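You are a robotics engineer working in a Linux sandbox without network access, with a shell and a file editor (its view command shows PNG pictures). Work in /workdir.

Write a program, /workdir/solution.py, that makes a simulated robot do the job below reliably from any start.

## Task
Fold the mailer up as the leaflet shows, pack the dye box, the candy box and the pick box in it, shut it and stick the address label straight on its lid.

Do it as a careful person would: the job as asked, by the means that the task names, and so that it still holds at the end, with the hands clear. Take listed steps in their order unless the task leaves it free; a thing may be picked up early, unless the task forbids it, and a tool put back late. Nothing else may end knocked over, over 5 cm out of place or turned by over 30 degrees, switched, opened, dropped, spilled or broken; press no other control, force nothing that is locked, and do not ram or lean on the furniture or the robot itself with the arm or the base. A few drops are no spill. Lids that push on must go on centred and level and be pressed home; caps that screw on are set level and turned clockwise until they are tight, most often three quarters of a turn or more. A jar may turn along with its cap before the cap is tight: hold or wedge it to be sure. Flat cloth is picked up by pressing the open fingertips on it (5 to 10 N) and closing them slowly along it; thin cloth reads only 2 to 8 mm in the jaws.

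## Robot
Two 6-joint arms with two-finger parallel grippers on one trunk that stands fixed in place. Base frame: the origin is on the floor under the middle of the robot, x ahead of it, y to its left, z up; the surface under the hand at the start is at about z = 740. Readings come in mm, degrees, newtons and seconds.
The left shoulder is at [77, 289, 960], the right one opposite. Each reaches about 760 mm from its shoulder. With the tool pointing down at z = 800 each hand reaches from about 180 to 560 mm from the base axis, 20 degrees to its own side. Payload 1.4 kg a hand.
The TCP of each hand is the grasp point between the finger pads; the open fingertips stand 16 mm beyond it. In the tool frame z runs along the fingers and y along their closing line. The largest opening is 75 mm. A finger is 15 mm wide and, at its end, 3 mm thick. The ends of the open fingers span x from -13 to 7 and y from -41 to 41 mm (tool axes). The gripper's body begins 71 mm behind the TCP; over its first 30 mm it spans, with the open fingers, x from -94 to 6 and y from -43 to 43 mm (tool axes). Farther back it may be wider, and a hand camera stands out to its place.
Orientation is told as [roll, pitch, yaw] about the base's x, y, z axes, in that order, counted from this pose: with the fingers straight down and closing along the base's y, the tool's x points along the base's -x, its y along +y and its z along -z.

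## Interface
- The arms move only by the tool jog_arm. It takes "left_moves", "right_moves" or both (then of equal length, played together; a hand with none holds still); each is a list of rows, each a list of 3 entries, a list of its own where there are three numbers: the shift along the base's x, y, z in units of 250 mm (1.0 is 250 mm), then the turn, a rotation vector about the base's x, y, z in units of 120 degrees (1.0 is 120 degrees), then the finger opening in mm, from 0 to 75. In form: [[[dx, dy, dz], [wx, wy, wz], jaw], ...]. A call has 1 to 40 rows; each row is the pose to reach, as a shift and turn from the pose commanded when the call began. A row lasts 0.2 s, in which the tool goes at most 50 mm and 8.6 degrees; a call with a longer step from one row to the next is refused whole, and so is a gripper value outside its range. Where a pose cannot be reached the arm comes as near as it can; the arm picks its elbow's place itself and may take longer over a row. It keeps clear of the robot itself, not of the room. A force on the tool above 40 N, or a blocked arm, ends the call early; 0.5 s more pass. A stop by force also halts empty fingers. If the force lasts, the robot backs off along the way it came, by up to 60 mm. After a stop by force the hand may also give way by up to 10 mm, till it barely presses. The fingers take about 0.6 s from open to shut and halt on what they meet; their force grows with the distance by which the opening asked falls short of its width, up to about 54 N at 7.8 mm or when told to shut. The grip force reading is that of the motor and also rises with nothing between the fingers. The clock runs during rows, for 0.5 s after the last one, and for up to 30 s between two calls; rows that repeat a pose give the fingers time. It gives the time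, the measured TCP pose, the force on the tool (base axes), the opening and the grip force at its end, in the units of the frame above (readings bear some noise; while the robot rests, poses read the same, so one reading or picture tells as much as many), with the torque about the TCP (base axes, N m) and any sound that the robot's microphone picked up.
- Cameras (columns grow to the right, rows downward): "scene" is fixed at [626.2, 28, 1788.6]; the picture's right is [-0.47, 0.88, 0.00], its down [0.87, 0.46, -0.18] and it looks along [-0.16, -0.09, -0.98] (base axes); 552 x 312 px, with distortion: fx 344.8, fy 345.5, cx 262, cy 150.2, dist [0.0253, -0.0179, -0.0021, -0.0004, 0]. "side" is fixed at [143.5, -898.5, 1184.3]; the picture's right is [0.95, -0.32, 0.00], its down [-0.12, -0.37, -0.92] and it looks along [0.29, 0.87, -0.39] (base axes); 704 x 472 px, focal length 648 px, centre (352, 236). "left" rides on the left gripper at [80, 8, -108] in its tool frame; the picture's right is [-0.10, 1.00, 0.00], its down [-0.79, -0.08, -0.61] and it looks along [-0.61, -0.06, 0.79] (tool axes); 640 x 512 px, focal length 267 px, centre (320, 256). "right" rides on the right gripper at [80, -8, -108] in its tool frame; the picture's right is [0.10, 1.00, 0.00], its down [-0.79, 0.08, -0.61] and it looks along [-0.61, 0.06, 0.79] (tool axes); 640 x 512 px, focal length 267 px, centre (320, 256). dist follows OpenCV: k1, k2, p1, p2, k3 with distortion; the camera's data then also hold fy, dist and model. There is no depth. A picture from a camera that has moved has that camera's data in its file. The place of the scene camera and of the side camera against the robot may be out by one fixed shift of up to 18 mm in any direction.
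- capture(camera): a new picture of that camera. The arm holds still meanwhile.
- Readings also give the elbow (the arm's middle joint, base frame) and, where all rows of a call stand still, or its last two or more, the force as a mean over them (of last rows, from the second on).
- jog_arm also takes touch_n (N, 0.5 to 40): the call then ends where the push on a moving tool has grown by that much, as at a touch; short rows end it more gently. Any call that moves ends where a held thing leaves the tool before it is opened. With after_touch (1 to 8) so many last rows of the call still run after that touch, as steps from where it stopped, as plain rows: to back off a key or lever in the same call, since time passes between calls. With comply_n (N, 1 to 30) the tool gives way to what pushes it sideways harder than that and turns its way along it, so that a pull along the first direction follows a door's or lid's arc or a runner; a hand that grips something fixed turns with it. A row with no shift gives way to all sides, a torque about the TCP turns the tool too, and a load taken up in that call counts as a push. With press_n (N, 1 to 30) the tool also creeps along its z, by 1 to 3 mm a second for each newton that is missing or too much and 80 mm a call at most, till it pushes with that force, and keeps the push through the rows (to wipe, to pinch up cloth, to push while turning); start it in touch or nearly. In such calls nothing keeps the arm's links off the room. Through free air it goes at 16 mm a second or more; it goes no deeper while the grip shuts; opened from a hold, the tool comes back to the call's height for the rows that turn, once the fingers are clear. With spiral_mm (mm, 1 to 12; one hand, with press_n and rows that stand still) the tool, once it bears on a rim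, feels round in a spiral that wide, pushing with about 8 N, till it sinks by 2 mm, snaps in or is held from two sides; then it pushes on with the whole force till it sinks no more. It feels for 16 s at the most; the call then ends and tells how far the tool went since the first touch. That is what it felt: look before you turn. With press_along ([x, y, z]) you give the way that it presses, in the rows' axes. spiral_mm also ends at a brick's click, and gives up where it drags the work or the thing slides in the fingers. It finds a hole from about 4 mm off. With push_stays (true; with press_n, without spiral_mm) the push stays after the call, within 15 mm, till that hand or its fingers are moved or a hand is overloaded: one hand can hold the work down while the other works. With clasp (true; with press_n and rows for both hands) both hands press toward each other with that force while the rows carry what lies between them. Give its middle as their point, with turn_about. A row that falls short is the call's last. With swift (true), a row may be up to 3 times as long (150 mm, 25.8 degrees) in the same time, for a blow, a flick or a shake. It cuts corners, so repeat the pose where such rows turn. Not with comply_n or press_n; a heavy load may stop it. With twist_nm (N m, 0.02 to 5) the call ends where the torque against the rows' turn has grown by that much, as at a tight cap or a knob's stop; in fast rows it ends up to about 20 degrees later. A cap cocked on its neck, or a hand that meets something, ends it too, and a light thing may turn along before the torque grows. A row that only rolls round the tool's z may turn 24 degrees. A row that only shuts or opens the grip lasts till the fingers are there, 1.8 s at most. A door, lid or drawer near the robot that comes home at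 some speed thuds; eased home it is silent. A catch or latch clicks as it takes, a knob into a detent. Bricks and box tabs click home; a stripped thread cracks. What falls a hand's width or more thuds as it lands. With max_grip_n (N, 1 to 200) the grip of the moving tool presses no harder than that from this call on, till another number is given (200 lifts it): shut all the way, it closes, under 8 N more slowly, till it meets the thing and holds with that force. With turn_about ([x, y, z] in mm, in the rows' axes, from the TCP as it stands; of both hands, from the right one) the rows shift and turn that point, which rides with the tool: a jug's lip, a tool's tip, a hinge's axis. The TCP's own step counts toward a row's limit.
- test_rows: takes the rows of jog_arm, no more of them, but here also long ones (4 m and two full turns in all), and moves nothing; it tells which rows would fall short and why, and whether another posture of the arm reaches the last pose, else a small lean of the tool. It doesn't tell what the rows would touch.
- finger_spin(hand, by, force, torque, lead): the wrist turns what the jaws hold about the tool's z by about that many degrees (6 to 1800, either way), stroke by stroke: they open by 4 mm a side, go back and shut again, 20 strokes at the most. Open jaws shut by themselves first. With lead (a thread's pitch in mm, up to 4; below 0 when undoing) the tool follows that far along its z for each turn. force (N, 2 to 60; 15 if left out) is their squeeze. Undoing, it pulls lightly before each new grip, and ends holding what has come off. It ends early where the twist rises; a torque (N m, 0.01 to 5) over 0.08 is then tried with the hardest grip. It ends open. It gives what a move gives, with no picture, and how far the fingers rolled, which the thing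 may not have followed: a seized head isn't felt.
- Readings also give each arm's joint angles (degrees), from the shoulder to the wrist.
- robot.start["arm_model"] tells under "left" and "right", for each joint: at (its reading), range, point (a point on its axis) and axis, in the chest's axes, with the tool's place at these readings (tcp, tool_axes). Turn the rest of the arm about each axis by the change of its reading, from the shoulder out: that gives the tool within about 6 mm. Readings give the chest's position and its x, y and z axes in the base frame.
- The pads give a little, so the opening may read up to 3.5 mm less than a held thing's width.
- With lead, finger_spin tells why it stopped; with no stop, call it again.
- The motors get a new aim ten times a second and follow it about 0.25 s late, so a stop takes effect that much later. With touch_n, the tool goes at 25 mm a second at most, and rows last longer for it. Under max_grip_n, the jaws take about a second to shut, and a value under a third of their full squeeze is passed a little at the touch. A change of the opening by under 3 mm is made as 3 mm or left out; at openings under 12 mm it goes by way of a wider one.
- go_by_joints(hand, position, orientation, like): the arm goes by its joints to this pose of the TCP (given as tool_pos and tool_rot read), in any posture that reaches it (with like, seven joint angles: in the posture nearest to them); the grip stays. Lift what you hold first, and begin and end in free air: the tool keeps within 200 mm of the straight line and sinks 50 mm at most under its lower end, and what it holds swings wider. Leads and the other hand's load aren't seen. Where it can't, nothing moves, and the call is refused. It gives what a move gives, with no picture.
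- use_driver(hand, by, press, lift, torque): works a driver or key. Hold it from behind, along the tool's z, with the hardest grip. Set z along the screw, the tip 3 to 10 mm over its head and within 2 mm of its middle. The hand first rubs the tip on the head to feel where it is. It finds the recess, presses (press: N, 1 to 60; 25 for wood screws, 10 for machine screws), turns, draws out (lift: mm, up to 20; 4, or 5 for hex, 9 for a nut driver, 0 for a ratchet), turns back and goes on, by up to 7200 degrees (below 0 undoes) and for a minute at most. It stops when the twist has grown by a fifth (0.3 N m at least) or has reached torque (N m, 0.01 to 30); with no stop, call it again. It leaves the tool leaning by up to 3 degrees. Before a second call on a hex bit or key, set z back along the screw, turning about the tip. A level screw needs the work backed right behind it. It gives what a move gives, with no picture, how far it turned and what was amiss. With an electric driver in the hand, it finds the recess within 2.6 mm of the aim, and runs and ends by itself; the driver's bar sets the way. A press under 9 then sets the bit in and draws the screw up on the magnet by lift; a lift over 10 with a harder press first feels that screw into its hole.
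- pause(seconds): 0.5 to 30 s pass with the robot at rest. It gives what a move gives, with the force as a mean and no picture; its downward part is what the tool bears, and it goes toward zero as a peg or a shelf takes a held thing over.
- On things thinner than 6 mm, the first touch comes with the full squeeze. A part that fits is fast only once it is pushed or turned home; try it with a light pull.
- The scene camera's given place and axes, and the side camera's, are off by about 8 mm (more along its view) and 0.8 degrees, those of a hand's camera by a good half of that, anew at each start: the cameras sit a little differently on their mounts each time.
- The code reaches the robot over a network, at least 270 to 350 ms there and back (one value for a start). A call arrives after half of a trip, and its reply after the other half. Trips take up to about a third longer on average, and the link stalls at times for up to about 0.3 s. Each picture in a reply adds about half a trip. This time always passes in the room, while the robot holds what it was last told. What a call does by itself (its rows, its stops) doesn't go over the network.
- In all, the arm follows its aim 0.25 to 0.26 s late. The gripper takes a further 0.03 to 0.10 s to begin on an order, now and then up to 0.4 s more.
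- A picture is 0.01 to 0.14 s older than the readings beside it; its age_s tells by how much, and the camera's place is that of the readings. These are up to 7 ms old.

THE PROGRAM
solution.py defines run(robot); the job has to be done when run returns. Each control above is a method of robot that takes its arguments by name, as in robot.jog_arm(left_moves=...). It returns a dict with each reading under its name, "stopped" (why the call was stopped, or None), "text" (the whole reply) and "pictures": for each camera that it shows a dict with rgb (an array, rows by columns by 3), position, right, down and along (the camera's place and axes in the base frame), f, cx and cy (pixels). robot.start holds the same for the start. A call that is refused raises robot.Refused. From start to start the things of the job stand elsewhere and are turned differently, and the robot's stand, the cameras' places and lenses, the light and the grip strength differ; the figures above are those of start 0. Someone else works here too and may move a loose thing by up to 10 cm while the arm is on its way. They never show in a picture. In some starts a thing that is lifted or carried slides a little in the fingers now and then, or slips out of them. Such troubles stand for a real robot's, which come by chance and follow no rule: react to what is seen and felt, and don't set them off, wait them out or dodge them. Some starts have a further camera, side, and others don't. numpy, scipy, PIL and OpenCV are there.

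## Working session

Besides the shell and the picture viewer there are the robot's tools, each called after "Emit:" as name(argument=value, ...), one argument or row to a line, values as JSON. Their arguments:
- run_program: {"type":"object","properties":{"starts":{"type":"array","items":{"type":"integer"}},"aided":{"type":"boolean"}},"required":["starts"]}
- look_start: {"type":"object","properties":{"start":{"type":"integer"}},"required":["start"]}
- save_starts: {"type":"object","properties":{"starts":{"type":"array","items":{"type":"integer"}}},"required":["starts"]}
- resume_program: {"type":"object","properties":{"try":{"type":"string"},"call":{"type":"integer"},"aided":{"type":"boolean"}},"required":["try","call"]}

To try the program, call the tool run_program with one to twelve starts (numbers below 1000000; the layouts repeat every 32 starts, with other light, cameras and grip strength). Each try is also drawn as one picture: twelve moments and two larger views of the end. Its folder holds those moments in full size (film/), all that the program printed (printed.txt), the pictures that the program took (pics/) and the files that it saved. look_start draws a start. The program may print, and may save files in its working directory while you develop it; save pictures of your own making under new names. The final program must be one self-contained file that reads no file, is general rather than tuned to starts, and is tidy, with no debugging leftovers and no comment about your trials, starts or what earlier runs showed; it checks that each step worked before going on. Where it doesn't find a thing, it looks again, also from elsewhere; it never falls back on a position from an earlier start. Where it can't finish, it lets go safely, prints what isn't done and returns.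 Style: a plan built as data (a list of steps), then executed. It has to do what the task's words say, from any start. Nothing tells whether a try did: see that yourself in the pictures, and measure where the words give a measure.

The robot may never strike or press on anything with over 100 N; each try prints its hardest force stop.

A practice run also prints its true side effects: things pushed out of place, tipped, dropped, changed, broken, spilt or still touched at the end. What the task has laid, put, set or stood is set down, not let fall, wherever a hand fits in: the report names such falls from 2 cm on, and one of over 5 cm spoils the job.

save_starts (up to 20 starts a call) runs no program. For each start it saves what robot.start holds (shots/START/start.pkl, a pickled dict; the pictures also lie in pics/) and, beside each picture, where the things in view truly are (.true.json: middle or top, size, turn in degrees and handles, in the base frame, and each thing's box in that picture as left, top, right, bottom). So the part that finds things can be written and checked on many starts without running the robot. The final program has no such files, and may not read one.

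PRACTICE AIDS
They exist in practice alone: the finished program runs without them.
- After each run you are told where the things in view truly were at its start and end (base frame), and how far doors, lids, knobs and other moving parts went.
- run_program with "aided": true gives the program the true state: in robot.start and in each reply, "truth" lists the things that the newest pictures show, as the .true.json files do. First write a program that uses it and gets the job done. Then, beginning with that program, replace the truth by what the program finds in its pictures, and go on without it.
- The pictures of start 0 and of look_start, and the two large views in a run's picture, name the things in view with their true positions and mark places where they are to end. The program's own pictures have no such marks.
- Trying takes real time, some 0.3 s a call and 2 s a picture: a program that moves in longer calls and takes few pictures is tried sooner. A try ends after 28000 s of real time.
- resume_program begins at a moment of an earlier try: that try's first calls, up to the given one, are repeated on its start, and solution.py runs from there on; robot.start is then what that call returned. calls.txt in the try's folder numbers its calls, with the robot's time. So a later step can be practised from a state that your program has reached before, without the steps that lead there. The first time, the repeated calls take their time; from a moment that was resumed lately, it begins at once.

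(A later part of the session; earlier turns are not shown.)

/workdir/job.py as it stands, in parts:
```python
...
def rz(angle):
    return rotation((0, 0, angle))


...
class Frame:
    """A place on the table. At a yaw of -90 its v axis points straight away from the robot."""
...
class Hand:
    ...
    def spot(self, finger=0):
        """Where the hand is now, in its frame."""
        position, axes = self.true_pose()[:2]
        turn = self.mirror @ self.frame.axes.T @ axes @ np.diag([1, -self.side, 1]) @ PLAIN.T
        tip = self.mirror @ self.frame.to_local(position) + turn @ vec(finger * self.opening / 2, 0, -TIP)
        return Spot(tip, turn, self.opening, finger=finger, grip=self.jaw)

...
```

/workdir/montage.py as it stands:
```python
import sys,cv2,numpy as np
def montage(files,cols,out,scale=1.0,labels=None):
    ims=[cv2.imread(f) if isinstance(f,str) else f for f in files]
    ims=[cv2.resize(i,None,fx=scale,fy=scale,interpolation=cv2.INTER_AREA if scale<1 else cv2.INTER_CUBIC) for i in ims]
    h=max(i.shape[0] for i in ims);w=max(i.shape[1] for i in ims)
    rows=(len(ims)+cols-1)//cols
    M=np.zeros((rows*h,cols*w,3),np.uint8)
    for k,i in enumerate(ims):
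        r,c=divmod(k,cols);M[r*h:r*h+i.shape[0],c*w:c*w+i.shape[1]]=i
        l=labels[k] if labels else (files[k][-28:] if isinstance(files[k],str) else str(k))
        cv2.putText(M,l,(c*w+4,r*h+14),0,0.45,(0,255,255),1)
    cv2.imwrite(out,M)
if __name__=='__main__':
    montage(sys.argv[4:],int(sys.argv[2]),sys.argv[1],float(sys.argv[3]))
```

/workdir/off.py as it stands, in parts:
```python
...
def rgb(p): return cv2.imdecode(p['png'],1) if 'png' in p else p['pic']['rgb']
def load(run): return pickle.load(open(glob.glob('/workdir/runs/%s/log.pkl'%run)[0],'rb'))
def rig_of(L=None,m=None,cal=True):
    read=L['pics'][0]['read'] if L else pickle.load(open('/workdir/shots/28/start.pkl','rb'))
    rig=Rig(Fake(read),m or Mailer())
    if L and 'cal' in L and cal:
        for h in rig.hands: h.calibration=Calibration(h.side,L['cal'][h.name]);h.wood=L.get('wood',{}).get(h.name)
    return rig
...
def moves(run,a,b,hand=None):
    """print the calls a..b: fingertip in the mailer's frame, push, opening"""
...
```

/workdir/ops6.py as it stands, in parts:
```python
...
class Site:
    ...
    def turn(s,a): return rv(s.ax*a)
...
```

```bash
cd /workdir; cat > t.py <<'E'
from off import *
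for s in (107,114,118,122,103,117):
    run='138_start%d'%s;L=load(run)
    print(s,open('runs/%s/steps.txt'%run).read().split('\n')[-5:])
    print([l for l in open('runs/%s/printed.txt'%run) if 'find_label_over' in l])
    for i,p in list(enumerate(L['pics']))[-9:]:
        t={x['name']:x for x in p['truth'] or []}
        l=t.get('address label');m=t.get('mailer')
        print('  ',i,p['n'],p['cam'],l and (l['centre'],l['yaw'],l.get('tilt')),m and (m['centre'],m['yaw']), p['mailer'] and (round(p['mailer'].x),round(p['mailer'].y),round(p['mailer'].yaw,1)))
E
python3 t.py
```

```text
107 ['22 shut_lid n641 t1410 M 423,-105,-103 d-0,-0,-0 L=91 TF=89', '23 take_label n651 t1439 M 423,-105,-103 d-0,-0,-0 ', '24 stick_label n670 t1486 M 423,-103,-103 d-0,2,-0 ', '25 press_label n705 t1548 M 423,-104,-104 d0,0,-1 ', '']
["   find_label_over p111 (([2.3, 1.1], 1.5), 'true', (([2.9, 0.7], -1.0), 811.0))\n"]
   105 641 right ([571.0, -407.0, 815.0], -78.0, 0) ([423.0, -105.0, 741.0], -103.0) (423, -104, np.float64(-103.0))
   106 643 right ([571.0, -407.0, 815.0], -78.0, 0) ([423.0, -105.0, 741.0], -103.0) (423, -105, np.float64(-103.3))
   107 651 right ([553.0, -412.0, 912.0], -78.0, 12) ([423.0, -105.0, 741.0], -103.0) (423, -105, np.float64(-103.3))
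   108 653 left ([553.0, -413.0, 912.0], -78.0, 12) ([423.0, -105.0, 741.0], -103.0) (423, -105, np.float64(-103.3))
   109 672 right ([423.0, -107.0, 811.0], -104.0, 2) ([423.0, -104.0, 741.0], -103.0) (423, -103, np.float64(-103.1))
   110 674 right ([423.0, -107.0, 811.0], -104.0, 2) ([423.0, -104.0, 741.0], -103.0) (423, -103, np.float64(-103.1))
   111 676 right ([423.0, -107.0, 811.0], -104.0, 2) ([423.0, -104.0, 741.0], -103.0) (423, -104, np.float64(-103.5))
   112 706 scene ([423.0, -107.0, 811.0], -104.0, 2) ([423.0, -104.0, 741.0], -103.0) (423, -104, np.float64(-103.5))
   113 707 side ([423.0, -107.0, 811.0], -104.0, 2) ([423.0, -104.0, 741.0], -103.0) (423, -104, np.float64(-103.5))
114 ['22 shut_lid n652 t1354 M 391,-37,-93 d-2,-4,0 L=91 TF=89', '23 take_label n662 t1380 M 391,-37,-93 d-2,-4,0 ', '24 stick_label n681 t1424 M 391,-37,-93 d-2,-4,0 ', '25 press_label n714 t1480 M 390,-38,-92 d-2,-4,-0 ', '']
["22:n652 23:n662 24:n681    find_label_over p112 (([-5.1, 3.3], 6.0), 'true', (([-3.1, 1.9], 7.0), 811.0))\n"]
   106 649 left ([573.0, -320.0, 815.0], -86.0, 0) ([393.0, -33.0, 741.0], -93.0) (396, -36, np.float64(-91.7))
   107 652 right ([573.0, -320.0, 815.0], -86.0, 0) ([393.0, -33.0, 741.0], -93.0) (392, -37, np.float64(-92.7))
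   108 654 right ([573.0, -320.0, 815.0], -86.0, 0) ([393.0, -33.0, 741.0], -93.0) (391, -37, np.float64(-92.7))
   109 662 right ([546.0, -315.0, 891.0], -76.0, 49) ([393.0, -33.0, 741.0], -93.0) (391, -37, np.float64(-92.7))
   110 664 left ([546.0, -315.0, 891.0], -76.0, 49) ([393.0, -33.0, 741.0], -93.0) (391, -37, np.float64(-92.7))
   111 683 right ([394.0, -31.0, 811.0], -85.0, 2) ([392.0, -34.0, 741.0], -92.0) (391, -37, np.float64(-92.6))
   112 685 right ([394.0, -31.0, 811.0], -85.0, 2) ([392.0, -34.0, 741.0], -92.0) (390, -38, np.float64(-92.5))
   113 715 scene ([394.0, -31.0, 811.0], -85.0, 2) ([392.0, -34.0, 741.0], -92.0) (390, -38, np.float64(-92.5))
   114 716 side ([394.0, -31.0, 811.0], -85.0, 2) ([392.0, -34.0, 741.0], -92.0) (390, -38, np.float64(-92.5))
118 ['22 shut_lid n597 t1271 M 430,-104,-101 d9,-5,-0 L=91 TF=89', '23 take_label n607 t1298 M 430,-104,-101 d9,-5,-0 ', '24 stick_label n626 t1344 M 429,-102,-101 d8,-3,-0 ', '25 press_label n659 t1400 M 428,-102,-102 d7,-3,-1 ', '']
["0:n43 1:n143 2:n162 3:n176 4:n238 5:n252 6:n273 7:n317 8:n335 9:n352 10:n359 11:n370 12:n381 13:n383 14:n397 15:n433 16:n455 17:n477 18:n500 19:n522 20:n544 21:n573 22:n597 23:n607 24:n626    find_label_over p105 (([2.0, 2.5], 1.5), 'true', (([3.9, 0.8], 1.0), 811.0))\n"]
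   99 594 left ([698.0, -410.0, 815.0], -89.0, 0) ([421.0, -99.0, 741.0], -101.0) (428, -103, np.float64(-101.6))
   100 597 right ([698.0, -410.0, 815.0], -89.0, 0) ([421.0, -99.0, 741.0], -101.0) (430, -101, np.float64(-101.2))
   101 599 right ([698.0, -410.0, 815.0], -89.0, 0) ([421.0, -99.0, 741.0], -101.0) (430, -104, np.float64(-101.5))
   102 607 right ([669.0, -411.0, 889.0], -85.0, 43) ([421.0, -99.0, 741.0], -101.0) (430, -104, np.float64(-101.5))
   103 609 left ([669.0, -411.0, 889.0], -85.0, 43) ([421.0, -99.0, 741.0], -101.0) (430, -104, np.float64(-101.5))
   104 628 right ([421.0, -103.0, 811.0], -100.0, 2) ([421.0, -99.0, 741.0], -101.0) (429, -102, np.float64(-101.3))
   105 630 right ([421.0, -103.0, 811.0], -100.0, 2) ([421.0, -99.0, 741.0], -101.0) (428, -102, np.float64(-101.6))
   106 660 scene ([421.0, -103.0, 811.0], -100.0, 2) ([421.0, -99.0, 741.0], -101.0) (428, -102, np.float64(-101.6))
   107 661 side ([421.0, -103.0, 811.0], -100.0, 2) ([421.0, -99.0, 741.0], -101.0) (428, -102, np.float64(-101.6))
122 ['22 shut_lid n631 t1350 M 424,-97,-102 d-3,-1,-0 LLW=89 L=91 TF=88', '23 take_label n641 t1375 M 424,-97,-102 d-3,-1,-0 ', '24 stick_label n660 t1419 M 423,-95,-102 d-4,1,0 ', '25 press_label n693 t1476 M 422,-96,-102 d-5,0,-0 ', '']
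["22:n631 23:n641 24:n660    find_label_over p111 (([-3.0, 4.5], 7.5), 'true', (([0.0, 0.0], 5.0), 811.0))\n"]
   105 628 left ([616.0, -345.0, 815.0], -111.0, 0) ([427.0, -96.0, 741.0], -102.0) (427, -97, np.float64(-101.8))
   106 631 right ([616.0, -345.0, 815.0], -111.0, 0) ([427.0, -96.0, 741.0], -102.0) (423, -96, np.float64(-101.9))
   107 633 right ([616.0, -345.0, 815.0], -111.0, 0) ([427.0, -96.0, 741.0], -102.0) (424, -97, np.float64(-102.1))
   108 641 right ([600.0, -333.0, 917.0], -106.0, 19) ([427.0, -96.0, 741.0], -102.0) (424, -97, np.float64(-102.1))
   109 643 left ([598.0, -332.0, 918.0], -105.0, 25) ([427.0, -96.0, 741.0], -102.0) (424, -97, np.float64(-102.1))
   110 662 right ([427.0, -96.0, 811.0], -97.0, 2) ([427.0, -96.0, 741.0], -102.0) (423, -95, np.float64(-101.7))
   111 664 right ([427.0, -96.0, 811.0], -97.0, 2) ([427.0, -96.0, 741.0], -102.0) (422, -96, np.float64(-102.2))
   112 694 scene ([427.0, -96.0, 811.0], -97.0, 2) ([427.0, -96.0, 741.0], -102.0) (422, -96, np.float64(-102.2))
   113 695 side ([427.0, -96.0, 811.0], -97.0, 2) ([427.0, -96.0, 741.0], -102.0) (422, -96, np.float64(-102.2))
103 ['22 shut_lid n641 t1386 M 400,-85,-105 d-5,4,1 L=91 TF=89', '23 take_label n651 t1414 M 400,-85,-105 d-5,4,1 ', '24 stick_label n670 t1460 M 399,-82,-105 d-6,7,1 ', '25 press_label n703 t1519 M 396,-84,-105 d-7,6,1 ', '']
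["22:n641 23:n651 24:n670    find_label_over p112 (([-5.2, -5.6], -9.0), 'true', (([-4.4, -6.5], -9.0), 811.0))\n"]
   106 638 left ([569.0, -409.0, 815.0], -86.0, 0) ([405.0, -89.0, 741.0], -106.0) (402, -85, np.float64(-104.3))
   107 641 right ([569.0, -409.0, 815.0], -86.0, 0) ([405.0, -89.0, 741.0], -106.0) (400, -83, np.float64(-105.2))
   108 643 right ([569.0, -409.0, 815.0], -86.0, 0) ([405.0, -89.0, 741.0], -106.0) (400, -85, np.float64(-105.4))
   109 651 right ([544.0, -410.0, 919.0], -81.0, 35) ([405.0, -89.0, 741.0], -106.0) (400, -85, np.float64(-105.4))
   110 653 left ([544.0, -410.0, 920.0], -81.0, 35) ([405.0, -89.0, 741.0], -106.0) (400, -85, np.float64(-105.4))
   111 672 right ([398.0, -84.0, 811.0], -115.0, 2) ([403.0, -90.0, 741.0], -106.0) (399, -82, np.float64(-104.9))
   112 674 right ([398.0, -84.0, 811.0], -115.0, 2) ([403.0, -90.0, 741.0], -106.0) (396, -84, np.float64(-105.0))
   113 704 scene ([398.0, -84.0, 811.0], -115.0, 2) ([403.0, -90.0, 741.0], -106.0) (396, -84, np.float64(-105.0))
   114 705 side ([398.0, -84.0, 811.0], -115.0, 2) ([403.0, -90.0, 741.0], -106.0) (396, -84, np.float64(-105.0))
117 ['22 shut_lid n677 t1451 M 409,-43,-89 d-1,-1,-0 L=91 TF=89', '23 take_label n687 t1480 M 409,-43,-89 d-1,-1,-0 ', '24 stick_label n706 t1524 M 409,-41,-89 d-1,1,0 ', '25 press_label n739 t1582 M 408,-40,-89 d-2,2,0 ', '']
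["22:n677 23:n687 24:n706    find_label_over p131 (([8.5, -1.2], 0.0), 'true', (([8.0, -2.1], -1.0), 811.0))\n"]
   125 674 left ([652.0, -317.0, 815.0], -74.0, 0) ([410.0, -42.0, 741.0], -89.0) (410, -41, np.float64(-89.2))
   126 677 right ([652.0, -317.0, 815.0], -74.0, 0) ([410.0, -42.0, 741.0], -89.0) (408, -41, np.float64(-88.6))
   127 679 right ([652.0, -317.0, 815.0], -74.0, 0) ([410.0, -42.0, 741.0], -89.0) (409, -43, np.float64(-89.3))
   128 687 right ([624.0, -329.0, 892.0], -69.0, 52) ([410.0, -42.0, 741.0], -89.0) (409, -43, np.float64(-89.3))
   129 689 left ([624.0, -330.0, 892.0], -69.0, 52) ([410.0, -42.0, 741.0], -89.0) (409, -43, np.float64(-89.3))
   130 708 right ([408.0, -50.0, 811.0], -90.0, 2) ([410.0, -42.0, 741.0], -89.0) (409, -41, np.float64(-88.8))
   131 710 right ([408.0, -50.0, 811.0], -90.0, 2) ([410.0, -42.0, 741.0], -89.0) (408, -40, np.float64(-88.8))
   132 740 scene ([408.0, -50.0, 811.0], -90.0, 2) ([410.0, -42.0, 741.0], -89.0) (408, -40, np.float64(-88.8))
   133 741 side ([408.0, -50.0, 811.0], -90.0, 2) ([410.0, -42.0, 741.0], -89.0) (408, -40, np.float64(-88.8))
```

```bash
cd /workdir; cat > t.py <<'E'
from off import *
ims=[];names=[]
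for s,i in ((107,107),(114,109),(118,102),(122,108),(103,109),(117,128)):
    run='138_start%d'%s;L=load(run)
    ims.append(rgb(L['pics'][i])[...,::-1].copy());names.append('%d'%s)
montage(ims,3,'v/a.png',.8,names)
for s,a in ((114,662),(122,641),(103,651),(107,651)):
    print(s);moves('138_start%d'%s,a+3,a+18)
E
python3 t.py | cut -c1-170
```

```text
114
665 1387 travel:412  l tip [376.3 -72.  199.9] jaw 0.0 push [-1. -3. -1.] F [-3.  0. -1.]  
666 1391 travel:412  l tip [376.8 -75.6 201. ] jaw 0.0 push [-0. -1. -3.] F [-3. -1. -1.] r tip [ 30.5 -28.8 177.7] jaw 0.0 push [ 5. -9. -1.] F [-1. -3.  1.]  
667 1393 stick_label:2459  r tip [ 33.3 -30.4 134.4] jaw 0.0 push [ 0.  5. -1.] F [-0.  0.  2.]  
668 1397 stick_label:2460  r tip [ 34.  -29.8  86.6] jaw 0.0 push [-0.  1.  0.] F [-1. -2.  2.]  
669 1399 stick_label:2461  r tip [ 35.7 -29.4  80. ] jaw 0.0 push [-1. -1. -2.] F [-1. -1.  5.]  
670 1402 travel:412  l tip [-18.7   0.3 157.4] jaw 0.0 push [-6.  3. -1.] F [-4.  3. -0.]  
671 1403 held_down:1646  l tip [-25.4   4.7  84.6] jaw 0.0 push [2. 0. 2.] F [-0. -0.  2.]  
672 1406 settle:471  l tip [-24.3   5.3  71.3] jaw 0.0 push [ 4.  0. -7.] F [ 2. -0.  9.] r tip [ 36.1 -29.9  79.1] jaw 0.0 push [-1.  0. -1.] F [ 0. -1.  1.]  
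673 1407 settle:471   
674 1408 settle:471   
675 1409 settle:471   
676 1411 stick_label:2463  r tip [ 36.3 -29.   79.9] jaw 10.1 push [-1. -5.  2.] F [ 1.  1. -2.]  
677 1414 stick_label:2464  r tip [ 31.8 -52.7  90. ] jaw 10.1 push [  2. -11.   2.] F [ 2.  2. -3.]  
678 1415 stick_label:2465  r tip [ 66.2 -74.6 115.8] jaw 10.1 push [ 3. -7.  1.] F [ 2.  2. -2.]  
679 1417 held_down:1649  l tip [-26.4  14.4 158.8] jaw 0.0 push [ 7. -4.  4.] F [ 1. -1. -2.] r tip [ 67.1 -74.9 115.8] jaw 10.1 push [ 2. -4.  1.] F [ 2.  2. -2.]  
680 1420 travel:412  l tip [373.3 -80.7 201.6] jaw 0.0 push [ 1.  1. -4.] F [3. 1. 1.]  
122
644 1382 travel:412  l tip [ 406.5 -176.5  199.5] jaw 0.0 push [-1. -2.  1.] F [-4. -0. -1.]  
645 1386 travel:412  l tip [ 408.3 -179.6  199.6] jaw 0.0 push [-0. -0.  2.] F [-3. -0. -2.] r tip [ 30.9 -28.6 179.1] jaw 0.3 push [ 2. -4.  0.] F [-2. -3.  0.]  
646 1388 stick_label:2459  r tip [ 33.3 -29.4 134. ] jaw 0.3 push [-1.  3.  2.] F [-1. -0.  2.]  
647 1391 stick_label:2460  r tip [ 33.9 -30.   86.9] jaw 0.3 push [-1.  4.  1.] F [0. 0. 3.]  
648 1394 stick_label:2461  r tip [ 34.9 -30.5  77.6] jaw 0.3 push [-2.  3.  0.] F [-1. -0.  3.]  
649 1397 travel:412  l tip [-20.2   3.5 158.7] jaw 0.0 push [-2.  1.  0.] F [-5.  2. -0.]  
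650 1398 held_down:1646  l tip [-22.1   5.1  85.7] jaw 0.0 push [-4.  1. -1.] F [-1. -1.  2.]  
651 1401 settle:471  l tip [-23.9   5.8  70.8] jaw 0.0 push [ 1.  1. -8.] F [-6.  4.  8.]  
652 1402 settle:471   
653 1403 settle:471   
654 1404 settle:471   
655 1406 stick_label:2463  r tip [ 34.2 -30.1  78.5] jaw 10.1 push [-1. -1.  2.] F [ 1.  1. -2.]  
656 1409 stick_label:2464  r tip [ 32.4 -54.   90.2] jaw 10.1 push [ 0. -3.  1.] F [ 2.  2. -3.]  
657 1411 stick_label:2465  r tip [ 66.8 -73.6 117.3] jaw 10.1 push [ 2. -8.  1.] F [ 2.  2. -2.]  
658 1412 held_down:1649  l tip [-24.7  11.5 156.6] jaw 0.0 push [ 7. -5.  3.] F [ 0. -2. -1.]  
659 1416 travel:412  l tip [ 401.6 -179.2  200.9] jaw 0.0 push [ 2.  1. -3.] F [3. 1. 1.]  
103
654 1422 travel:412  l tip [ 392.  -170.7  199.5] jaw 0.0 push [-1. -2.  0.] F [-3.  0. -1.]  
655 1426 travel:412  l tip [ 392.7 -173.9  200.1] jaw 0.0 push [-1. -1. -1.] F [-2.  0. -0.] r tip [ 30.3 -31.5 178.5] jaw 0.2 push [ 2.  7. -1.] F [-1. -2.  1.]  
656 1428 stick_label:2459  r tip [ 33.5 -30.9 134.1] jaw 0.2 push [-1.  8. -1.] F [-1. -0.  2.]  
657 1432 stick_label:2460  r tip [ 35.7 -30.8  87.6] jaw 0.2 push [-3. 10. -1.] F [-2. -2.  1.]  
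658 1434 stick_label:2461  r tip [ 35.1 -31.6  77.6] jaw 0.2 push [-3.  9. -2.] F [-2. -2.  2.]  
659 1438 travel:412  l tip [-21.8   5.8 159. ] jaw 0.0 push [-2.  0.  1.] F [-6.  4.  0.]  
660 1439 held_down:1646  l tip [-25.    5.8  88.5] jaw 0.0 push [-1.  0. -2.] F [-5.  3.  0.] r tip [ 35.6 -31.5  77.4] jaw 0.2 push [-4.  9. -2.] F [-1. -2.  2.]  
661 1442 settle:471  l tip [-25.3   6.5  71.4] jaw 0.0 push [ 4. -1. -8.] F [ 0. -1.  7.]  
662 1443 settle:471  l tip [-24.4   7.5  70.5] jaw 0.0 push [ 1.  0. -9.] F [-3.  2.  8.]  
663 1444 settle:471   
664 1446 settle:471   
665 1448 stick_label:2463  r tip [ 34.9 -31.3  79.2] jaw 10.2 push [-3.  7.  0.] F [ 0.  3. -3.]  
666 1450 stick_label:2464  r tip [ 33.4 -55.1  88.7] jaw 10.2 push [ 0. -1.  2.] F [ 1. -1. -0.]  
667 1452 stick_label:2465  r tip [ 65.9 -75.2 116.3] jaw 10.2 push [ 3. -1.  1.] F [ 1.  1. -2.]  
668 1453 held_down:1649  l tip [-24.3  12.2 156.9] jaw 0.0 push [ 6. -5.  3.] F [ 1. -1. -2.] r tip [ 67.8 -75.6 116.4] jaw 10.2 push [0. 3. 0.] F [ 0.  3. -2.]  
669 1456 travel:412  l tip [ 385.2 -175.3  202. ] jaw 0.0 push [ 2.  1. -5.] F [3. 1. 1.]  
107
654 1446 travel:412  l tip [ 412.2 -187.   199. ] jaw 0.0 push [-1. -2.  2.] F [-3. -0. -1.]  
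655 1451 travel:412  l tip [ 413.7 -190.1  199.5] jaw 0.0 push [-1. -1.  1.] F [-2.  0. -1.] r tip [ 29.2 -28.2 180.7] jaw 0.0 push [ 4. -6. -2.] F [-1. -4.  2.]  
656 1453 stick_label:2459  r tip [ 34.2 -29.2 134.8] jaw 0.0 push [-1.  2.  1.] F [-1.  0.  2.]  
657 1457 stick_label:2460  r tip [ 33.5 -30.1  86. ] jaw 0.0 push [-1.  4.  1.] F [-1. -2.  2.]  
658 1459 stick_label:2461  r tip [ 34.7 -31.1  77.8] jaw 0.0 push [-1.  6. -1.] F [-1. -2.  3.]  
659 1462 travel:412  l tip [-21.2   7.7 162.3] jaw 0.0 push [-7.  3. -2.] F [-5.  3. -0.]  
660 1464 held_down:1646  l tip [-24.3   6.7  89.6] jaw 0.0 push [-5.  2. -2.] F [-0.  1.  2.]  
661 1466 settle:471  l tip [-23.2   5.6  70.6] jaw 0.0 push [ 1.  1. -9.] F [-6.  4.  9.] r tip [ 34.4 -31.   76.8] jaw 0.0 push [-1.  4. -0.] F [ 0. -1.  0.]  
662 1468 settle:471   
663 1469 settle:471   
664 1470 settle:471   
665 1472 stick_label:2463  r tip [ 34.9 -30.6  79. ] jaw 9.9 push [-1.  1.  2.] F [ 2.  1. -3.]  
666 1475 stick_label:2464  r tip [ 32.1 -53.7  89.3] jaw 9.9 push [-0. -5.  3.] F [ 1. -0. -3.]  
667 1477 stick_label:2465  r tip [ 65.3 -73.1 118. ] jaw 9.9 push [  4. -12.   1.] F [ 1.  1. -3.]  
668 1478 held_down:1649  l tip [-26.1  12.5 156.4] jaw 0.0 push [ 7. -5.  4.] F [ 1. -1. -1.] r tip [ 66.5 -73.3 117.5] jaw 9.9 push [  3. -12.   2.] F [ 1.  2. -1.]  
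669 1482 travel:412  l tip [ 404. -192.  202.] jaw 0.0 push [ 3.  1. -5.] F [2. 0. 1.]  
```

View /workdir/v/a.png

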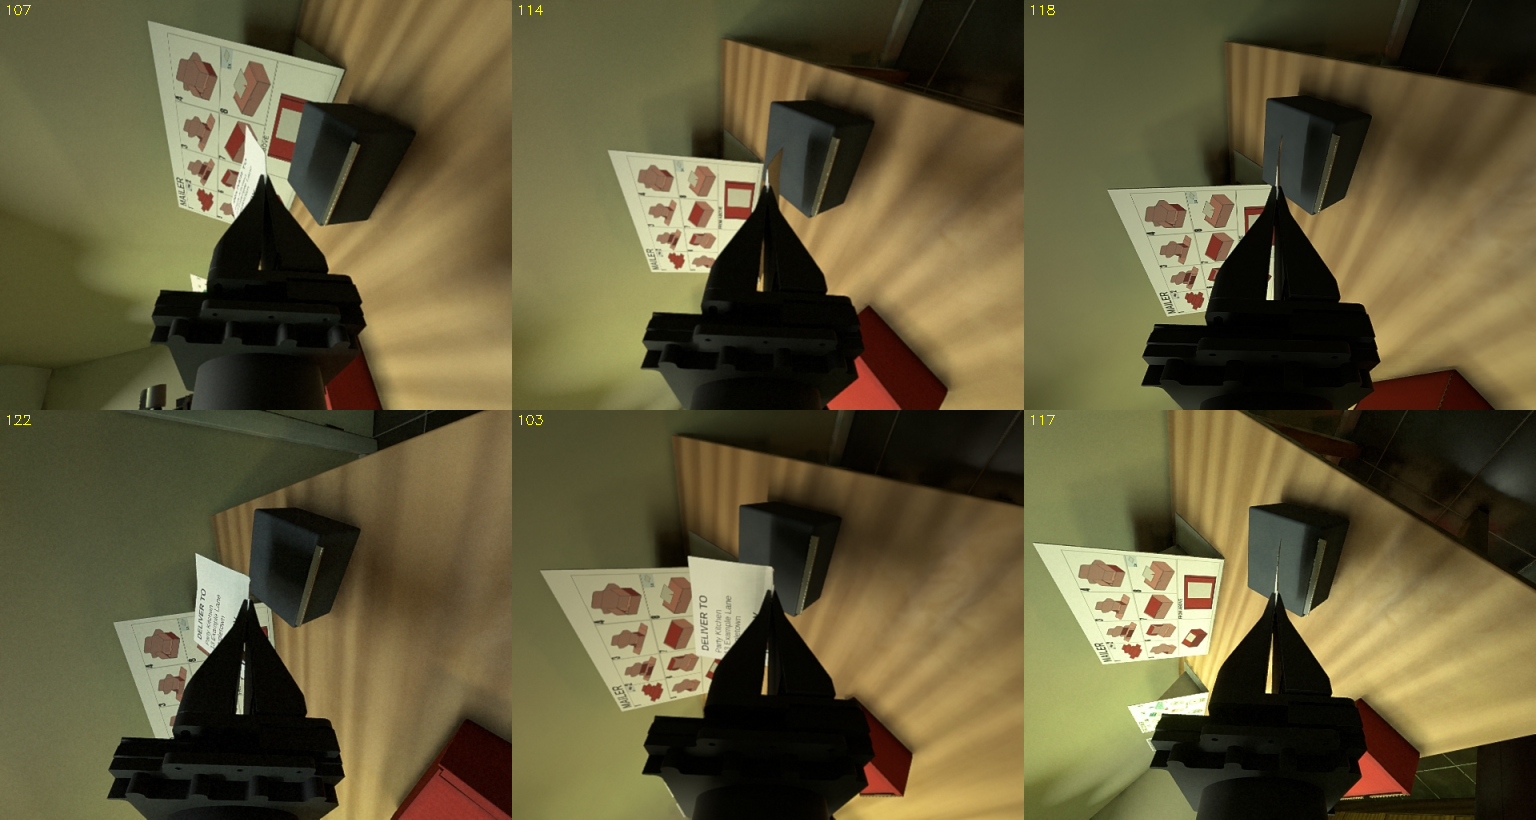

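```bash
cd /workdir; for f in $(grep -l "variant" runs/13*/printed.txt); do echo "$f $(grep -E 'variant|over|down|held|end \[' $f | sed 's/frame.*//; s/F \[.*//; s/^.*variant/V/' | tr '\n' '|' | tr -s ' ' | cut -c1-230)"; done; echo; grep -h -o "find_label_over.*" runs/12*/printed.txt runs/13[0-7]*/printed.txt /dev/null | head -0; grep -o "find_label_over.*" runs/12*/printed.txt runs/13[0-7]*/printed.txt | cut -c6-140
```

```text
runs/137_start72/printed.txt V 0 | over [ 6. -10. 43.] y3 t41 z[11, 76] | down [ 7. -5. 21.] y1 t17 z[3, 39] | held [ 7. -6. 20.] y2 t29 z[3, 38] | end [ 9. -6. 3.] y1 t0 z[3, 4] |
runs/137_start73/printed.txt V 1 | over [-0. 8. 39.] y7 t47 z[3, 75] | down [-0. 19. 12.] y2 t1 z[3, 21] | n 65 ['test:30', '__enter__:141', 'held_down:1632']|
runs/137_start74/printed.txt V 2 | over [-2. -1. 71.] y8 t48 z[34, 108] | down [-1. -5. 29.] y8 t47 z[3, 55] | held [-3. 7. 15.] y5 t10 z[3, 26] | end [-3. 7. 3.] y5 t0 z[3, 4] |
runs/137_start75/printed.txt V 0 | over [ 3. -5. 41.] y4 t39 z[8, 75] | down [ 3. 2. 12.] y-1 t0 z[3, 21] | held [ 3. 2. 12.] y-1 t0 z[3, 21] | end [3. 2. 4.] y-1 t0 z[3, 4] |
runs/137_start77/printed.txt V 2 | over [10. -8. 42.] y5 t40 z[9, 75] | down [10. -2. 20.] y1 t16 z[3, 37] | held [10. -5. 18.] y1 t22 z[3, 34] | end [10. -7. 4.] y1 t0 z[3, 5] |
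runs/137_start78/printed.txt V 0 | over [ 9. -6. 40.] y5 t39 z[7, 73] | down [ 9. 2. 12.] y0 t0 z[3, 21] | held [10. 2. 12.] y0 t0 z[3, 21] | end [10. 2. 3.] y0 t0 z[3, 4] |
runs/137_start81/printed.txt V 0 | over [ 2. -14. 74.] y6 t52 z[36, 113] | down [ 4. -18. 29.] y6 t51 z[3, 56] | held [ 5. -4. 15.] y2 t10 z[3, 27] | end [ 5. -5. 4.] y2 t0 z[3, 6] |
runs/137_start82/printed.txt V 1 | over [ 0. -4. 43.] y0 t50 z[7, 80] | down [ 1. 4. 12.] y1 t0 z[3, 22] | held [ 1. 4. 12.] y1 t0 z[3, 22] | end [1. 4. 4.] y0 t0 z[3, 5] |
runs/137_start86/printed.txt V 2 | over [ -1. -16. 45.] y6 t39 z[12, 78] | down [-2. -9. 12.] y1 t0 z[3, 21] | held [-2. -9. 12.] y1 t0 z[3, 21] | end [-2. -9. 4.] y1 t0 z[3, 5] |
runs/137_start88/printed.txt V 1 | over [ 2. -4. 42.] y7 t39 z[10, 75] | down [ 3. 4. 12.] y2 t0 z[3, 21] | held [ 3. 4. 12.] y2 t0 z[3, 21] | end [3. 4. 3.] y2 t0 z[3, 4] |
runs/137_start94/printed.txt V 1 | over [ 6. -5. 77.] y6 t53 z[38, 115] | down [ 8. -10. 30.] y6 t52 z[3, 58] | held [ 7. 3. 15.] y3 t11 z[3, 27] | end [7. 3. 3.] y3 t0 z[3, 4] |
runs/137_start95/printed.txt V 2 | over [ 5. -3. 72.] y7 t44 z[38, 106] | down [ 5. -6. 27.] y7 t43 z[3, 51] | held [ 6. 3. 15.] y2 t11 z[3, 27] | end [5. 3. 3.] y2 t0 z[3, 4] |

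132_start9/printed.txt:find_label_over p110 (([6.4, 16.0], 42.0), 'true', (([-1.9, -5.5], 7.0), 858.0))
132_start9/printed.txt:find_label_over p112 (None, 'true', (([-15.4, -24.6], -26.0), 851.0))
132_start9/printed.txt:find_label_over p115 (None, 'true', (([-16.2, -15.4], -25.0), 865.0))
135_start28/printed.txt:find_label_over p108 (([-4.9, 8.8], 37.5), 'true', (([-1.8, -1.3], 8.0), 848.0))
135_start28/printed.txt:find_label_over p111 (([-1.6, 6.3], 6.0), 'true', (([-1.1, 6.9], 2.0), 811.0))
135_start6/printed.txt:find_label_over p113 (([3.6, 2.6], -28.5), 'true', (([1.3, -1.8], 4.0), 853.0))
135_start6/printed.txt:find_label_over p116 (([2.8, 7.1], 1.5), 'true', (([2.4, 3.5], 0.0), 811.0))
136_start74/printed.txt:find_label_over p110 (([2.4, 0.9], 3.0), 'true', (([0.9, 1.1], 0.0), 812.0))
136_start77/printed.txt:find_label_over p111 (None, 'true', (([72.6, 41.6], 270.0), 872.0))
136_start77/printed.txt:find_label_over p115 (([42.3, -43.8], 42.0), 'true', (([44.5, -43.5], 226.0), 813.0))
136_start78/printed.txt:find_label_over p116 (([5.6, 0.4], 0.0), 'true', (([7.0, 0.8], 0.0), 811.0))
136_start80/printed.txt:find_label_over p110 (([7.5, 5.2], 4.5), 'true', (([6.8, 1.5], 1.0), 811.0))
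136_start81/printed.txt:find_label_over p109 (None, 'true', (([68.9, 31.4], -82.0), 879.0))
136_start81/printed.txt:find_label_over p113 (None, 'true', (([59.9, 33.1], -82.0), 887.0))
136_start94/printed.txt:find_label_over p108 (([8.4, 2.5], 0.0), 'true', (([9.0, -0.4], -1.0), 811.0))
136_start95/printed.txt:find_label_over p115 (None, 'true', (([71.1, 52.3], 266.0), 881.0))
136_start95/printed.txt:find_label_over p119 (None, 'true', (([80.8, 41.2], 274.0), 875.0))
```

```bash
cd /workdir; cat src/d_view2.py; sed -n 1,140p src/d_view.py
```

```text
# ---------------------------------------------------------------- the table, the boxes and the label

BOX_HEIGHT = 16
BOXES = {"pick box": (90, 45), "candy box": (80, 50), "dye box": (85, 52)}
LABEL, LABEL_HEIGHT = 95, 75
CLUTTER = 75        # what stands on the table is taken to be this high
TRUNK = 150.0       # the robot's own foot reaches this far ahead


def wood_colour(views, blank):
    """Red, blue and light of the table round the blank, as one camera shows them."""
    chart = Chart(cell=8.0)
    shape = chart.draw(blank.polygons())
    ring = cv2.dilate(shape, np.ones((11, 11))) > cv2.dilate(shape, np.ones((5, 5)))
    pixels = [np.dstack([chart.lay(view, image) for image in (view.red, view.blue, view.light)])
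              [ring & (chart.lay(view, view.open) > 0.9)] for view in views]
    return np.median(np.vstack(pixels), axis=0)


def tints(view):
    """How much redder, bluer and lighter than the table each pixel is."""
    return view.red - view.wood[0], view.blue - view.wood[1], view.light / view.wood[2]


def bare(view):
    """Pixels that show the table or the card."""
    red, blue, light = tints(view)
    return ((np.abs(red - 0.06) < 0.19) & (np.abs(blue + 0.02) < 0.21) & (light > 0.25)) | (view.card > 0)


def box_colour(view, name):
    red, blue, light = tints(view)
    return {"pick box": (red > 0.15) & (blue < np.minimum(-0.2, 0.5 - 1.4 * red)), "candy box": (red < -0.28) & (blue < 0.2),
            "dye box": (red > -0.2) & (blue > np.maximum(0.38, 0.25 + 0.5 * red)) & ((light > 0.3) | (red > 0.2))}[name]


def find_box(views, name, chart):
    """A box that lies on the table, known by its size, its colour and the eye printed on it: its place, or None."""
    length, width = BOXES[name]
    table = chart.merge(views, bare, BOX_HEIGHT - 4)
    other = chart.merge(views, lambda view: ~bare(view), BOX_HEIGHT - 4)
    colour = chart.merge(views, lambda view: box_colour(view, name), BOX_HEIGHT - 4)
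    eye = chart.merge(views, lambda view: tints(view)[1] > 0.22, BOX_HEIGHT)
    top = [rectangle(length + 2, width + 2)]
    layers = [(other, 1, top, []), (np.minimum(2 * colour, 1), 0.6, top, []), (table, 0.8, [rectangle(length + 26, width + 26)], top),
              (np.minimum(1.5 * eye, 1), 0.5, [rectangle(20, 20) + (0.27 * length, 0, 0)], [])]
    place, _ = chart.match(layers, range(0, 360, 6))
    place, shares = chart.match(layers, place.yaw + np.arange(-4, 5, 2))
    return place if (shares > (0.55, 0.3, 0.45, 0.35)).all() else None


def white(view, least=0.65):
    """Pixels that show the label, with its print filled in."""
    _, blue, light = tints(view)
    return cv2.morphologyEx(((blue > 0.27) & (light > least)).astype(np.uint8), cv2.MORPH_CLOSE, np.ones((7, 7)))


def sheet_layers(paper):
    sheet = [rectangle(LABEL, LABEL)]
    return [(paper, 1, sheet, []), (paper, -1, [rectangle(LABEL + 24, LABEL + 24)], sheet)]


def find_label(views, chart):
    """The label on its feeder: its place (v points from its free end to the feeder), or None."""
    dark = chart.merge(views, lambda view: (tints(view)[2] < 0.55) & ~bare(view), LABEL_HEIGHT)
    layers = sheet_layers(chart.merge(views, white, LABEL_HEIGHT))
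    layers.append((dark, 0.6, [rectangle(120, 118, shift=35)], [rectangle(LABEL, LABEL)]))
    place, _ = chart.match(layers, range(-138, -41, 6))
    place, (inside, outside, feeder) = chart.match(layers, place.yaw + np.arange(-4, 4.1, 0.5))
    return place if inside - outside > 0.45 and feeder > 0.1 else None


def find_label_over(view, mailer, height):
    """The label at some height over the mailer: its place, or None."""
    chart = Chart.around(mailer, 130, 1.5)
    paper = chart.merge([view], lambda view: white(view, 0.3), height)
    place, (inside, outside) = chart.match(sheet_layers(paper), mailer.yaw + np.arange(-42, 43, 1.5))
    return place if inside - outside > 0.45 else None


def signed_distance(mask, cell):
    return ((ndimage.distance_transform_edt(mask) - ndimage.distance_transform_edt(mask == 0)) * cell).astype(np.float32)


def box_outline(name, place, margin=0):
    return place.to_base(rectangle(BOXES[name][0] + 2 * margin, BOXES[name][1] + 2 * margin))


class Table:
    """Where the table top is and what stands on it, apart from the mailer and the boxes."""

    def __init__(self, views, blank, boxes, label):
        self.chart = chart = Chart()
        free = (chart.merge(views, bare) > 0.4) | (cv2.dilate(chart.draw(blank.polygons()), np.ones((3, 3))) > 0)
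        pieces, _ = ndimage.label(ndimage.binary_opening(free, np.ones((3, 3))))
        free = pieces == np.bincount(pieces.ravel())[1:].argmax() + 1
        self.front = max(TRUNK, np.median([row[cells].min() for row, cells in zip(chart.x, free) if cells.sum() > 50]))
        top = np.zeros(free.shape, np.uint8)
        cv2.fillConvexPoly(top, cv2.convexHull(cv2.findNonZero((free & (chart.x >= self.front)).astype(np.uint8))), 1)
        loose = chart.draw([box_outline(name, place, 15) for name, place in boxes.items()])
        inner = ndimage.binary_erosion(top, iterations=3) & (loose == 0)
        blue = ndimage.median_filter(np.where(loose, 0.1, chart.merge(views, lambda view: np.clip(tints(view)[1], -0.05, 0.5))), 3)
        pale = (ndimage.white_tophat(blue, 30) > 0.11) & (cv2.dilate(chart.draw(blank.polygons()), np.ones((7, 7))) == 0)
        covered = ndimage.binary_opening(inner & (~free | pale & (blue > 0.1)), np.ones((2, 2)))
        feeder = chart.draw([label.to_base(rectangle(LABEL, LABEL)), label.to_base(rectangle(120, 118, shift=35))])
        self.taken = ndimage.binary_opening(ndimage.binary_closing(covered, np.ones((12, 12))), np.ones((7, 7))) | (feeder > 0)
        self.to_things, self.to_edge = signed_distance(~self.taken, chart.cell), signed_distance(top, chart.cell)

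    def clutter(self):
        """Points on top of what stands on the table."""
        points = np.dstack([self.chart.x, self.chart.y, np.full_like(self.chart.x, TABLE + CLUTTER)])
        return points[::7, ::7][self.taken[::7, ::7]]

    def clear_of(self, polygons):
        """A function that tells how far points are from these polygons."""
        distances = signed_distance(self.chart.draw(polygons) == 0, self.chart.cell)
        return lambda points: sample(distances, self.chart.index(points), 500.0) if polygons else np.full(len(points), 500.0)

    def room(self, points):
        """How far these points are from the nearest thing that stands on the table."""
        return sample(self.to_things, self.chart.index(points), 500.0)

    def inset(self, points):
        """How far within the table's edge these points are."""
        return sample(self.to_edge, self.chart.index(points), -100.0)


# ---------------------------------------------------------------- pictures

def sample(image, pixels, fill=0.0):
    grid = np.asarray(pixels, np.float32).reshape(len(pixels), -1, 2)
    if not grid.size:
        return np.zeros(pixels.shape[:-1])
    return cv2.remap(image, grid, None, cv2.INTER_LINEAR, borderValue=fill).reshape(pixels.shape[:-1])


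class View:
    """A picture, the pose of its camera and what its pixels look like."""

    def __init__(self, picture):
        self.position = vec(*picture["position"])
        self.axes = vec(picture["right"], picture["down"], picture["along"]).T
        self.focal, self.centre = vec(picture["f"], picture.get("fy", picture["f"])), vec(picture["cx"], picture["cy"])
        self.rgb = picture["rgb"]
        if "dist" in picture:
            lens = vec((self.focal[0], 0, self.centre[0]), (0, self.focal[1], self.centre[1]), (0, 0, 1))
            self.rgb = cv2.undistort(self.rgb, lens, vec(*picture["dist"]))
        red, green, blue = cv2.split(cv2.GaussianBlur(self.rgb.astype(np.float32), (0, 0), 0.7) + 3)
        self.light, self.red, self.blue = green, np.log(red / green), np.log(blue / green)
        self.redness, self.shade = red - 1.7 * green, np.log(green + 8)
        self.card = ((self.red > 0.53) & ((self.blue > np.minimum(-0.6, 0.25 - 1.3 * self.red)) | (green < 32)) & (red > 22)).astype(np.float32)
        self.open = np.ones_like(self.card)

    def moved(self, change):
        """The same picture with its camera shifted (first three values) and turned (last three)."""
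        other = copy.copy(self)
        other.position, other.axes = self.position + change[:3], rotation(change[3:]) @ self.axes
        return other

    def project(self, points):
        local = (points - self.position) @ self.axes
        return local[..., :2] / np.maximum(local[..., 2:], 1) * self.focal + self.centre

    def outline(self, polygon):
        """A polygon in the picture, cut off close before the lens."""
        depth = (polygon - self.position) @ self.axes[:, 2] - 20
        if depth.min() > 0:
            return self.project(polygon)
        kept = []
        for a, b, da, db in zip(polygon, np.roll(polygon, -1, axis=0), depth, np.roll(depth, -1)):
            if da > 0:
                kept.append(a)
            if da * db < 0:
                kept.append(a + (b - a) * da / (da - db))
        return self.project(np.reshape(kept, (-1, 3)))

    def mask(self, polygons):
        mask = np.zeros(self.card.shape, np.uint8)
        for polygon in polygons:
            pixels = self.outline(polygon)
            if len(pixels):
                cv2.fillPoly(mask, [(pixels * 8).astype(np.int32)], 1, shift=3)
        return mask

    def cover(self, polygons, worth):
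        """The sum of the worth of the pixels that the polygons cover."""
        mask = self.mask(polygons)
        return cv2.mean(worth, mask)[0] * cv2.countNonZero(mask)

    def hide(self, solids, margin):
        """Leaves out the pixels that these convex solids hide."""
        mask = np.zeros(self.card.shape, np.uint8)
        for solid in solids:
            points = ((solid[:, None] + solid[None]) / 2).reshape(-1, 3)
            points = points[(points - self.position) @ self.axes[:, 2] > 20]
            if len(points) > 2:
                cv2.fillConvexPoly(mask, cv2.convexHull(self.project(points).astype(np.int32)), 1)
        self.open[cv2.dilate(mask, np.ones((2 * margin + 1,) * 2, np.uint8)) > 0] = 0

    def card_worth(self):
        return (2 * self.card - 1) * self.open

    def find_rim(self, mailer, names, reach):
        """Matches the outline of the panels against the background with the card's edge in the picture.

        Returns each match's panel, its place on the flat blank, the pixel found and the normal there.
        """
        panels, flat, placed, out = mailer.rim(self.position, names)
        free = np.isinf(mailer.first_hit(self.position, np.vstack([placed + out * 1.5, placed + out * 5])))
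        keep = free.reshape(2, -1).all(axis=0) & ((placed - self.position) @ self.axes[:, 2] > 40)
        panels, flat, pixels = panels[keep], flat[keep], self.project(placed[keep])
        normals = self.project(placed[keep] + out[keep]) - pixels
        normals /= np.linalg.norm(normals, axis=1, keepdims=True)
        steps = np.arange(-reach - 3, reach + 3.1, 0.5)
        line = pixels[:, None] + normals[:, None] * steps[:, None]
        redness, card, seen = sample(self.redness, line), sample(self.card, line), sample(self.open, line)
        fall = redness[:, :-2] - redness[:, 2:]
        before, here, after = fall[:, 4:-6], fall[:, 5:-5], fall[:, 6:-4]
        edge = (here >= before) & (here > after) & (here > 6) & (card[:, :-12] > 0.9) & (card[:, 12:] < 0.1)
        edge &= (seen[:, :-12] > 0.9) & (seen[:, 12:] > 0.9)
        offsets = steps[6:-6] + (before - after) / np.minimum(before + after - 2 * here, -1e-6) / 4
        nearest = np.where(edge, np.abs(offsets), np.inf).argmin(axis=1)
        rows = np.flatnonzero(edge.any(axis=1))
        found = pixels[rows] + normals[rows] * offsets[rows, nearest[rows], None]
        self.sought = int(sample(self.open, pixels).sum())
        return panels[rows], flat[rows], found, normals[rows]


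def fit(views, mailer, spread, place_spread=None, creases=(), names=tuple(PANELS), reaches=(8, 4, 2.5)):
    """Fits the cameras, the mailer's place and some of its creases to the card's edges in the pictures.

    spread and place_spread tell how far the cameras and the place may be off. Returns the views,
    the mailer, the information matrix and how many edge points fit.
    """
    sigma = np.concatenate([np.tile(spread, len(views)), place_spread or (1e-3,) * 3, [4.0] * len(creases)])
    change, first = np.zeros(len(sigma)), 6 * len(views)

    def state(change):
        angles = {name: mailer.angles[name] + step for name, step in zip(creases, change[first + 3:])}
        model = mailer.changed(vec(mailer.x, mailer.y, mailer.yaw) + change[first:first + 3], **angles)
        return [view.moved(change[6 * i:6 * i + 6]) for i, view in enumerate(views)], model

    def misfit(change):
        moved, model = state(change)
        poses, errors = model.poses(), []
        for view, (groups, flat, found, normals) in zip(moved, matches):
            placed = np.zeros_like(flat)
            for name, rows in groups.items():
                placed[rows] = flat[rows] @ poses[name][0].T + poses[name][1]
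            errors.append(((view.project(placed) - found) * normals).sum(axis=1))
        return np.concatenate(errors)

    for reach in reaches:
        moved, model = state(change)
        matches = [view.find_rim(model, names, reach) for view in moved]
        matches = [({name: panels == name for name in set(panels)}, *rest) for panels, *rest in matches]
        errors, scale = misfit(change), max(0.7, reach / 4)
        slopes = np.array([(misfit(change + step) - errors) / 0.01 for step in np.eye(len(change)) * 0.01]).T
        for _ in range(4):
            weights = 0.25 / (scale ** 2 + errors ** 2)
            information = slopes.T @ (slopes * weights[:, None])
            change -= np.linalg.solve(information + np.diag(sigma ** -2), slopes.T @ (weights * errors) + change / sigma ** 2)
            errors = misfit(change)
    return *state(change), information, (int((np.abs(errors) < 1.5).sum()), sum(view.sought for view in moved))
```

```bash
cd /workdir; cat > t.py <<'E'
from off import *
runs=['137_start%d'%s for s in (74,81,94,95,72,73,75,77,78,82,86,88)]+['138_start%d'%s for s in (103,122,107,114,118,117)]
for run in runs:
    L=load(run);rig=rig_of(L);ms=[m for m in L['moves'] if any('take_label' in w for w in m['where'])]
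    p=[p for p in L['pics'] if p['n']<ms[-4]['n'] and any(t['name']=='address label' for t in p['truth'] or [])][-1]
    t=[t for t in p['truth'] if t['name']=='address label'][0];fr=Frame(*t['centre'][:2],t['yaw']);h=rig.right;h.frame=fr;s=''
    for m in ms[-5:-1]:
        rig.last=m['read'];sp=h.spot(-1 if sp.jaw>20 else 0) if 0 else h.spot(-1);e=Rotation.from_matrix(sp.turn@rz(-90)).as_euler('xyz',degrees=True)
        s+=' | %s %s j%.1f'%(sp.tip.round().astype(int),e.round().astype(int),h.opening)
    print(run[4:],s)
print(t)
E
python3 t.py
```

```text
start74  | [ 35 -40  62] [56  0 -1] j42.0 | [ 36 -38  84] [55  0 -1] j42.0 | [ 36 -38  86] [55  0  0] j0.3 | [ 33 -39  91] [ 55 -16  -3] j0.6
start81  | [ 34 -30  60] [46  0  0] j42.0 | [ 33 -23  86] [45  0  0] j42.0 | [ 32 -23  87] [45  0  0] j0.3 | [ 24 -24  93] [ 46 -16  -1] j0.6
start94  | [ 27 -36  60] [46  0  2] j41.9 | [ 26 -29  87] [45  0  2] j41.9 | [ 26 -30  87] [45  0  1] j0.3 | [ 21 -29  96] [ 45 -18   1] j0.3
start95  | [ 27 -35  62] [56  0 -1] j42.1 | [ 28 -31  86] [55  0 -1] j42.1 | [ 29 -32  86] [55  0 -1] j0.0 | [ 22 -32  97] [ 55 -19  -1] j0.4
start72  | [ 24 -30  61] [56  1  0] j42.0 | [ 24 -25  85] [55  0  0] j42.0 | [ 23 -25  87] [55  0  0] j0.0 | [ 18 -25  93] [ 55 -19   0] j0.0
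start73  | [ 38 -53  61] [56  0 -3] j42.0 | [ 38 -51  83] [55  0 -3] j42.0 | [ 38 -50  86] [55  0 -2] j0.0 | [ 32 -50  94] [ 55 -19  -2] j0.0
start75  | [ 33 -30  68] [76 -1  1] j42.0 | [ 32 -31  81] [75 -1  1] j42.0 | [ 31 -32  80] [75  0  1] j0.0 | [ 28 -32  88] [ 75 -16   0] j0.0
start77  | [ 30 -27  68] [76 -1  0] j42.1 | [ 29 -27  81] [75 -1  0] j42.1 | [ 30 -27  79] [75  0  0] j0.0 | [ 27 -27  84] [ 74 -18   0] j0.0
start78  | [ 28 -34  60] [46  0  0] j42.0 | [ 28 -26  87] [45  0  0] j42.0 | [ 27 -27  88] [45  0  0] j0.0 | [ 19 -26  99] [ 45 -19   0] j0.0
start82  | [ 33 -39  62] [56  0 -1] j42.1 | [ 34 -34  85] [55  0 -1] j42.1 | [ 32 -35  86] [55  0 -1] j0.0 | [ 27 -35  93] [ 55 -19  -1] j0.0
start86  | [ 37 -24  62] [51  0 -1] j41.9 | [ 36 -20  85] [50  0 -1] j41.9 | [ 35 -20  86] [50  0 -1] j0.2 | [ 28 -20  98] [ 50 -19  -1] j0.2
start88  | [ 29 -36  62] [56  0 -3] j42.2 | [ 30 -32  86] [56  0 -3] j42.2 | [ 29 -32  86] [55 -1 -2] j0.0 | [ 25 -32  94] [ 55 -20  -3] j0.0
start103  | [ 22 -38  58] [40  0 -1] j41.7 | [ 20 -35  83] [38  1 -1] j41.7 | [ 23 -29  89] [40  0 -1] j0.2 | [ 16 -28  99] [ 41 -19  -2] j0.2
start122  | [ 31 -39  61] [56  1 -2] j41.5 | [ 32 -35  84] [55  0 -2] j41.5 | [ 32 -36  86] [55 -1 -1] j0.0 | [ 28 -36  91] [ 55 -17  -3] j0.3
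start107  | [ 31 -29  68] [76 -1  1] j41.8 | [ 31 -29  81] [76 -1  1] j41.8 | [ 31 -30  81] [75  0  0] j0.0 | [ 28 -30  87] [ 75 -16   0] j0.0
start114  | [ 34 -36  61] [56  0 -2] j42.0 | [ 35 -34  86] [55  0 -2] j42.0 | [ 34 -35  86] [54  0 -2] j0.0 | [ 33 -37  91] [ 55 -15  -5] j0.6
start118  | [ 34 -29  61] [51  0 -1] j41.9 | [ 34 -25  81] [49  0 -1] j41.9 | [ 34 -21  85] [50  0 -1] j0.3 | [ 27 -21  96] [ 50 -19  -1] j0.3
start117  | [ 28 -33  61] [41  0  2] j41.5 | [ 28 -23  90] [40  0  2] j41.5 | [ 26 -24  88] [40  0  1] j0.0 | [ 21 -24  98] [ 40 -19   1] j0.0
{'name': 'address label', 'centre': [652.0, -317.0, 815.0], 'size': [95.0, 95.0, 0.0], 'yaw': -74.0, 'tilt': 0, 'foot_top_z': [814.0, 816.0]}
```

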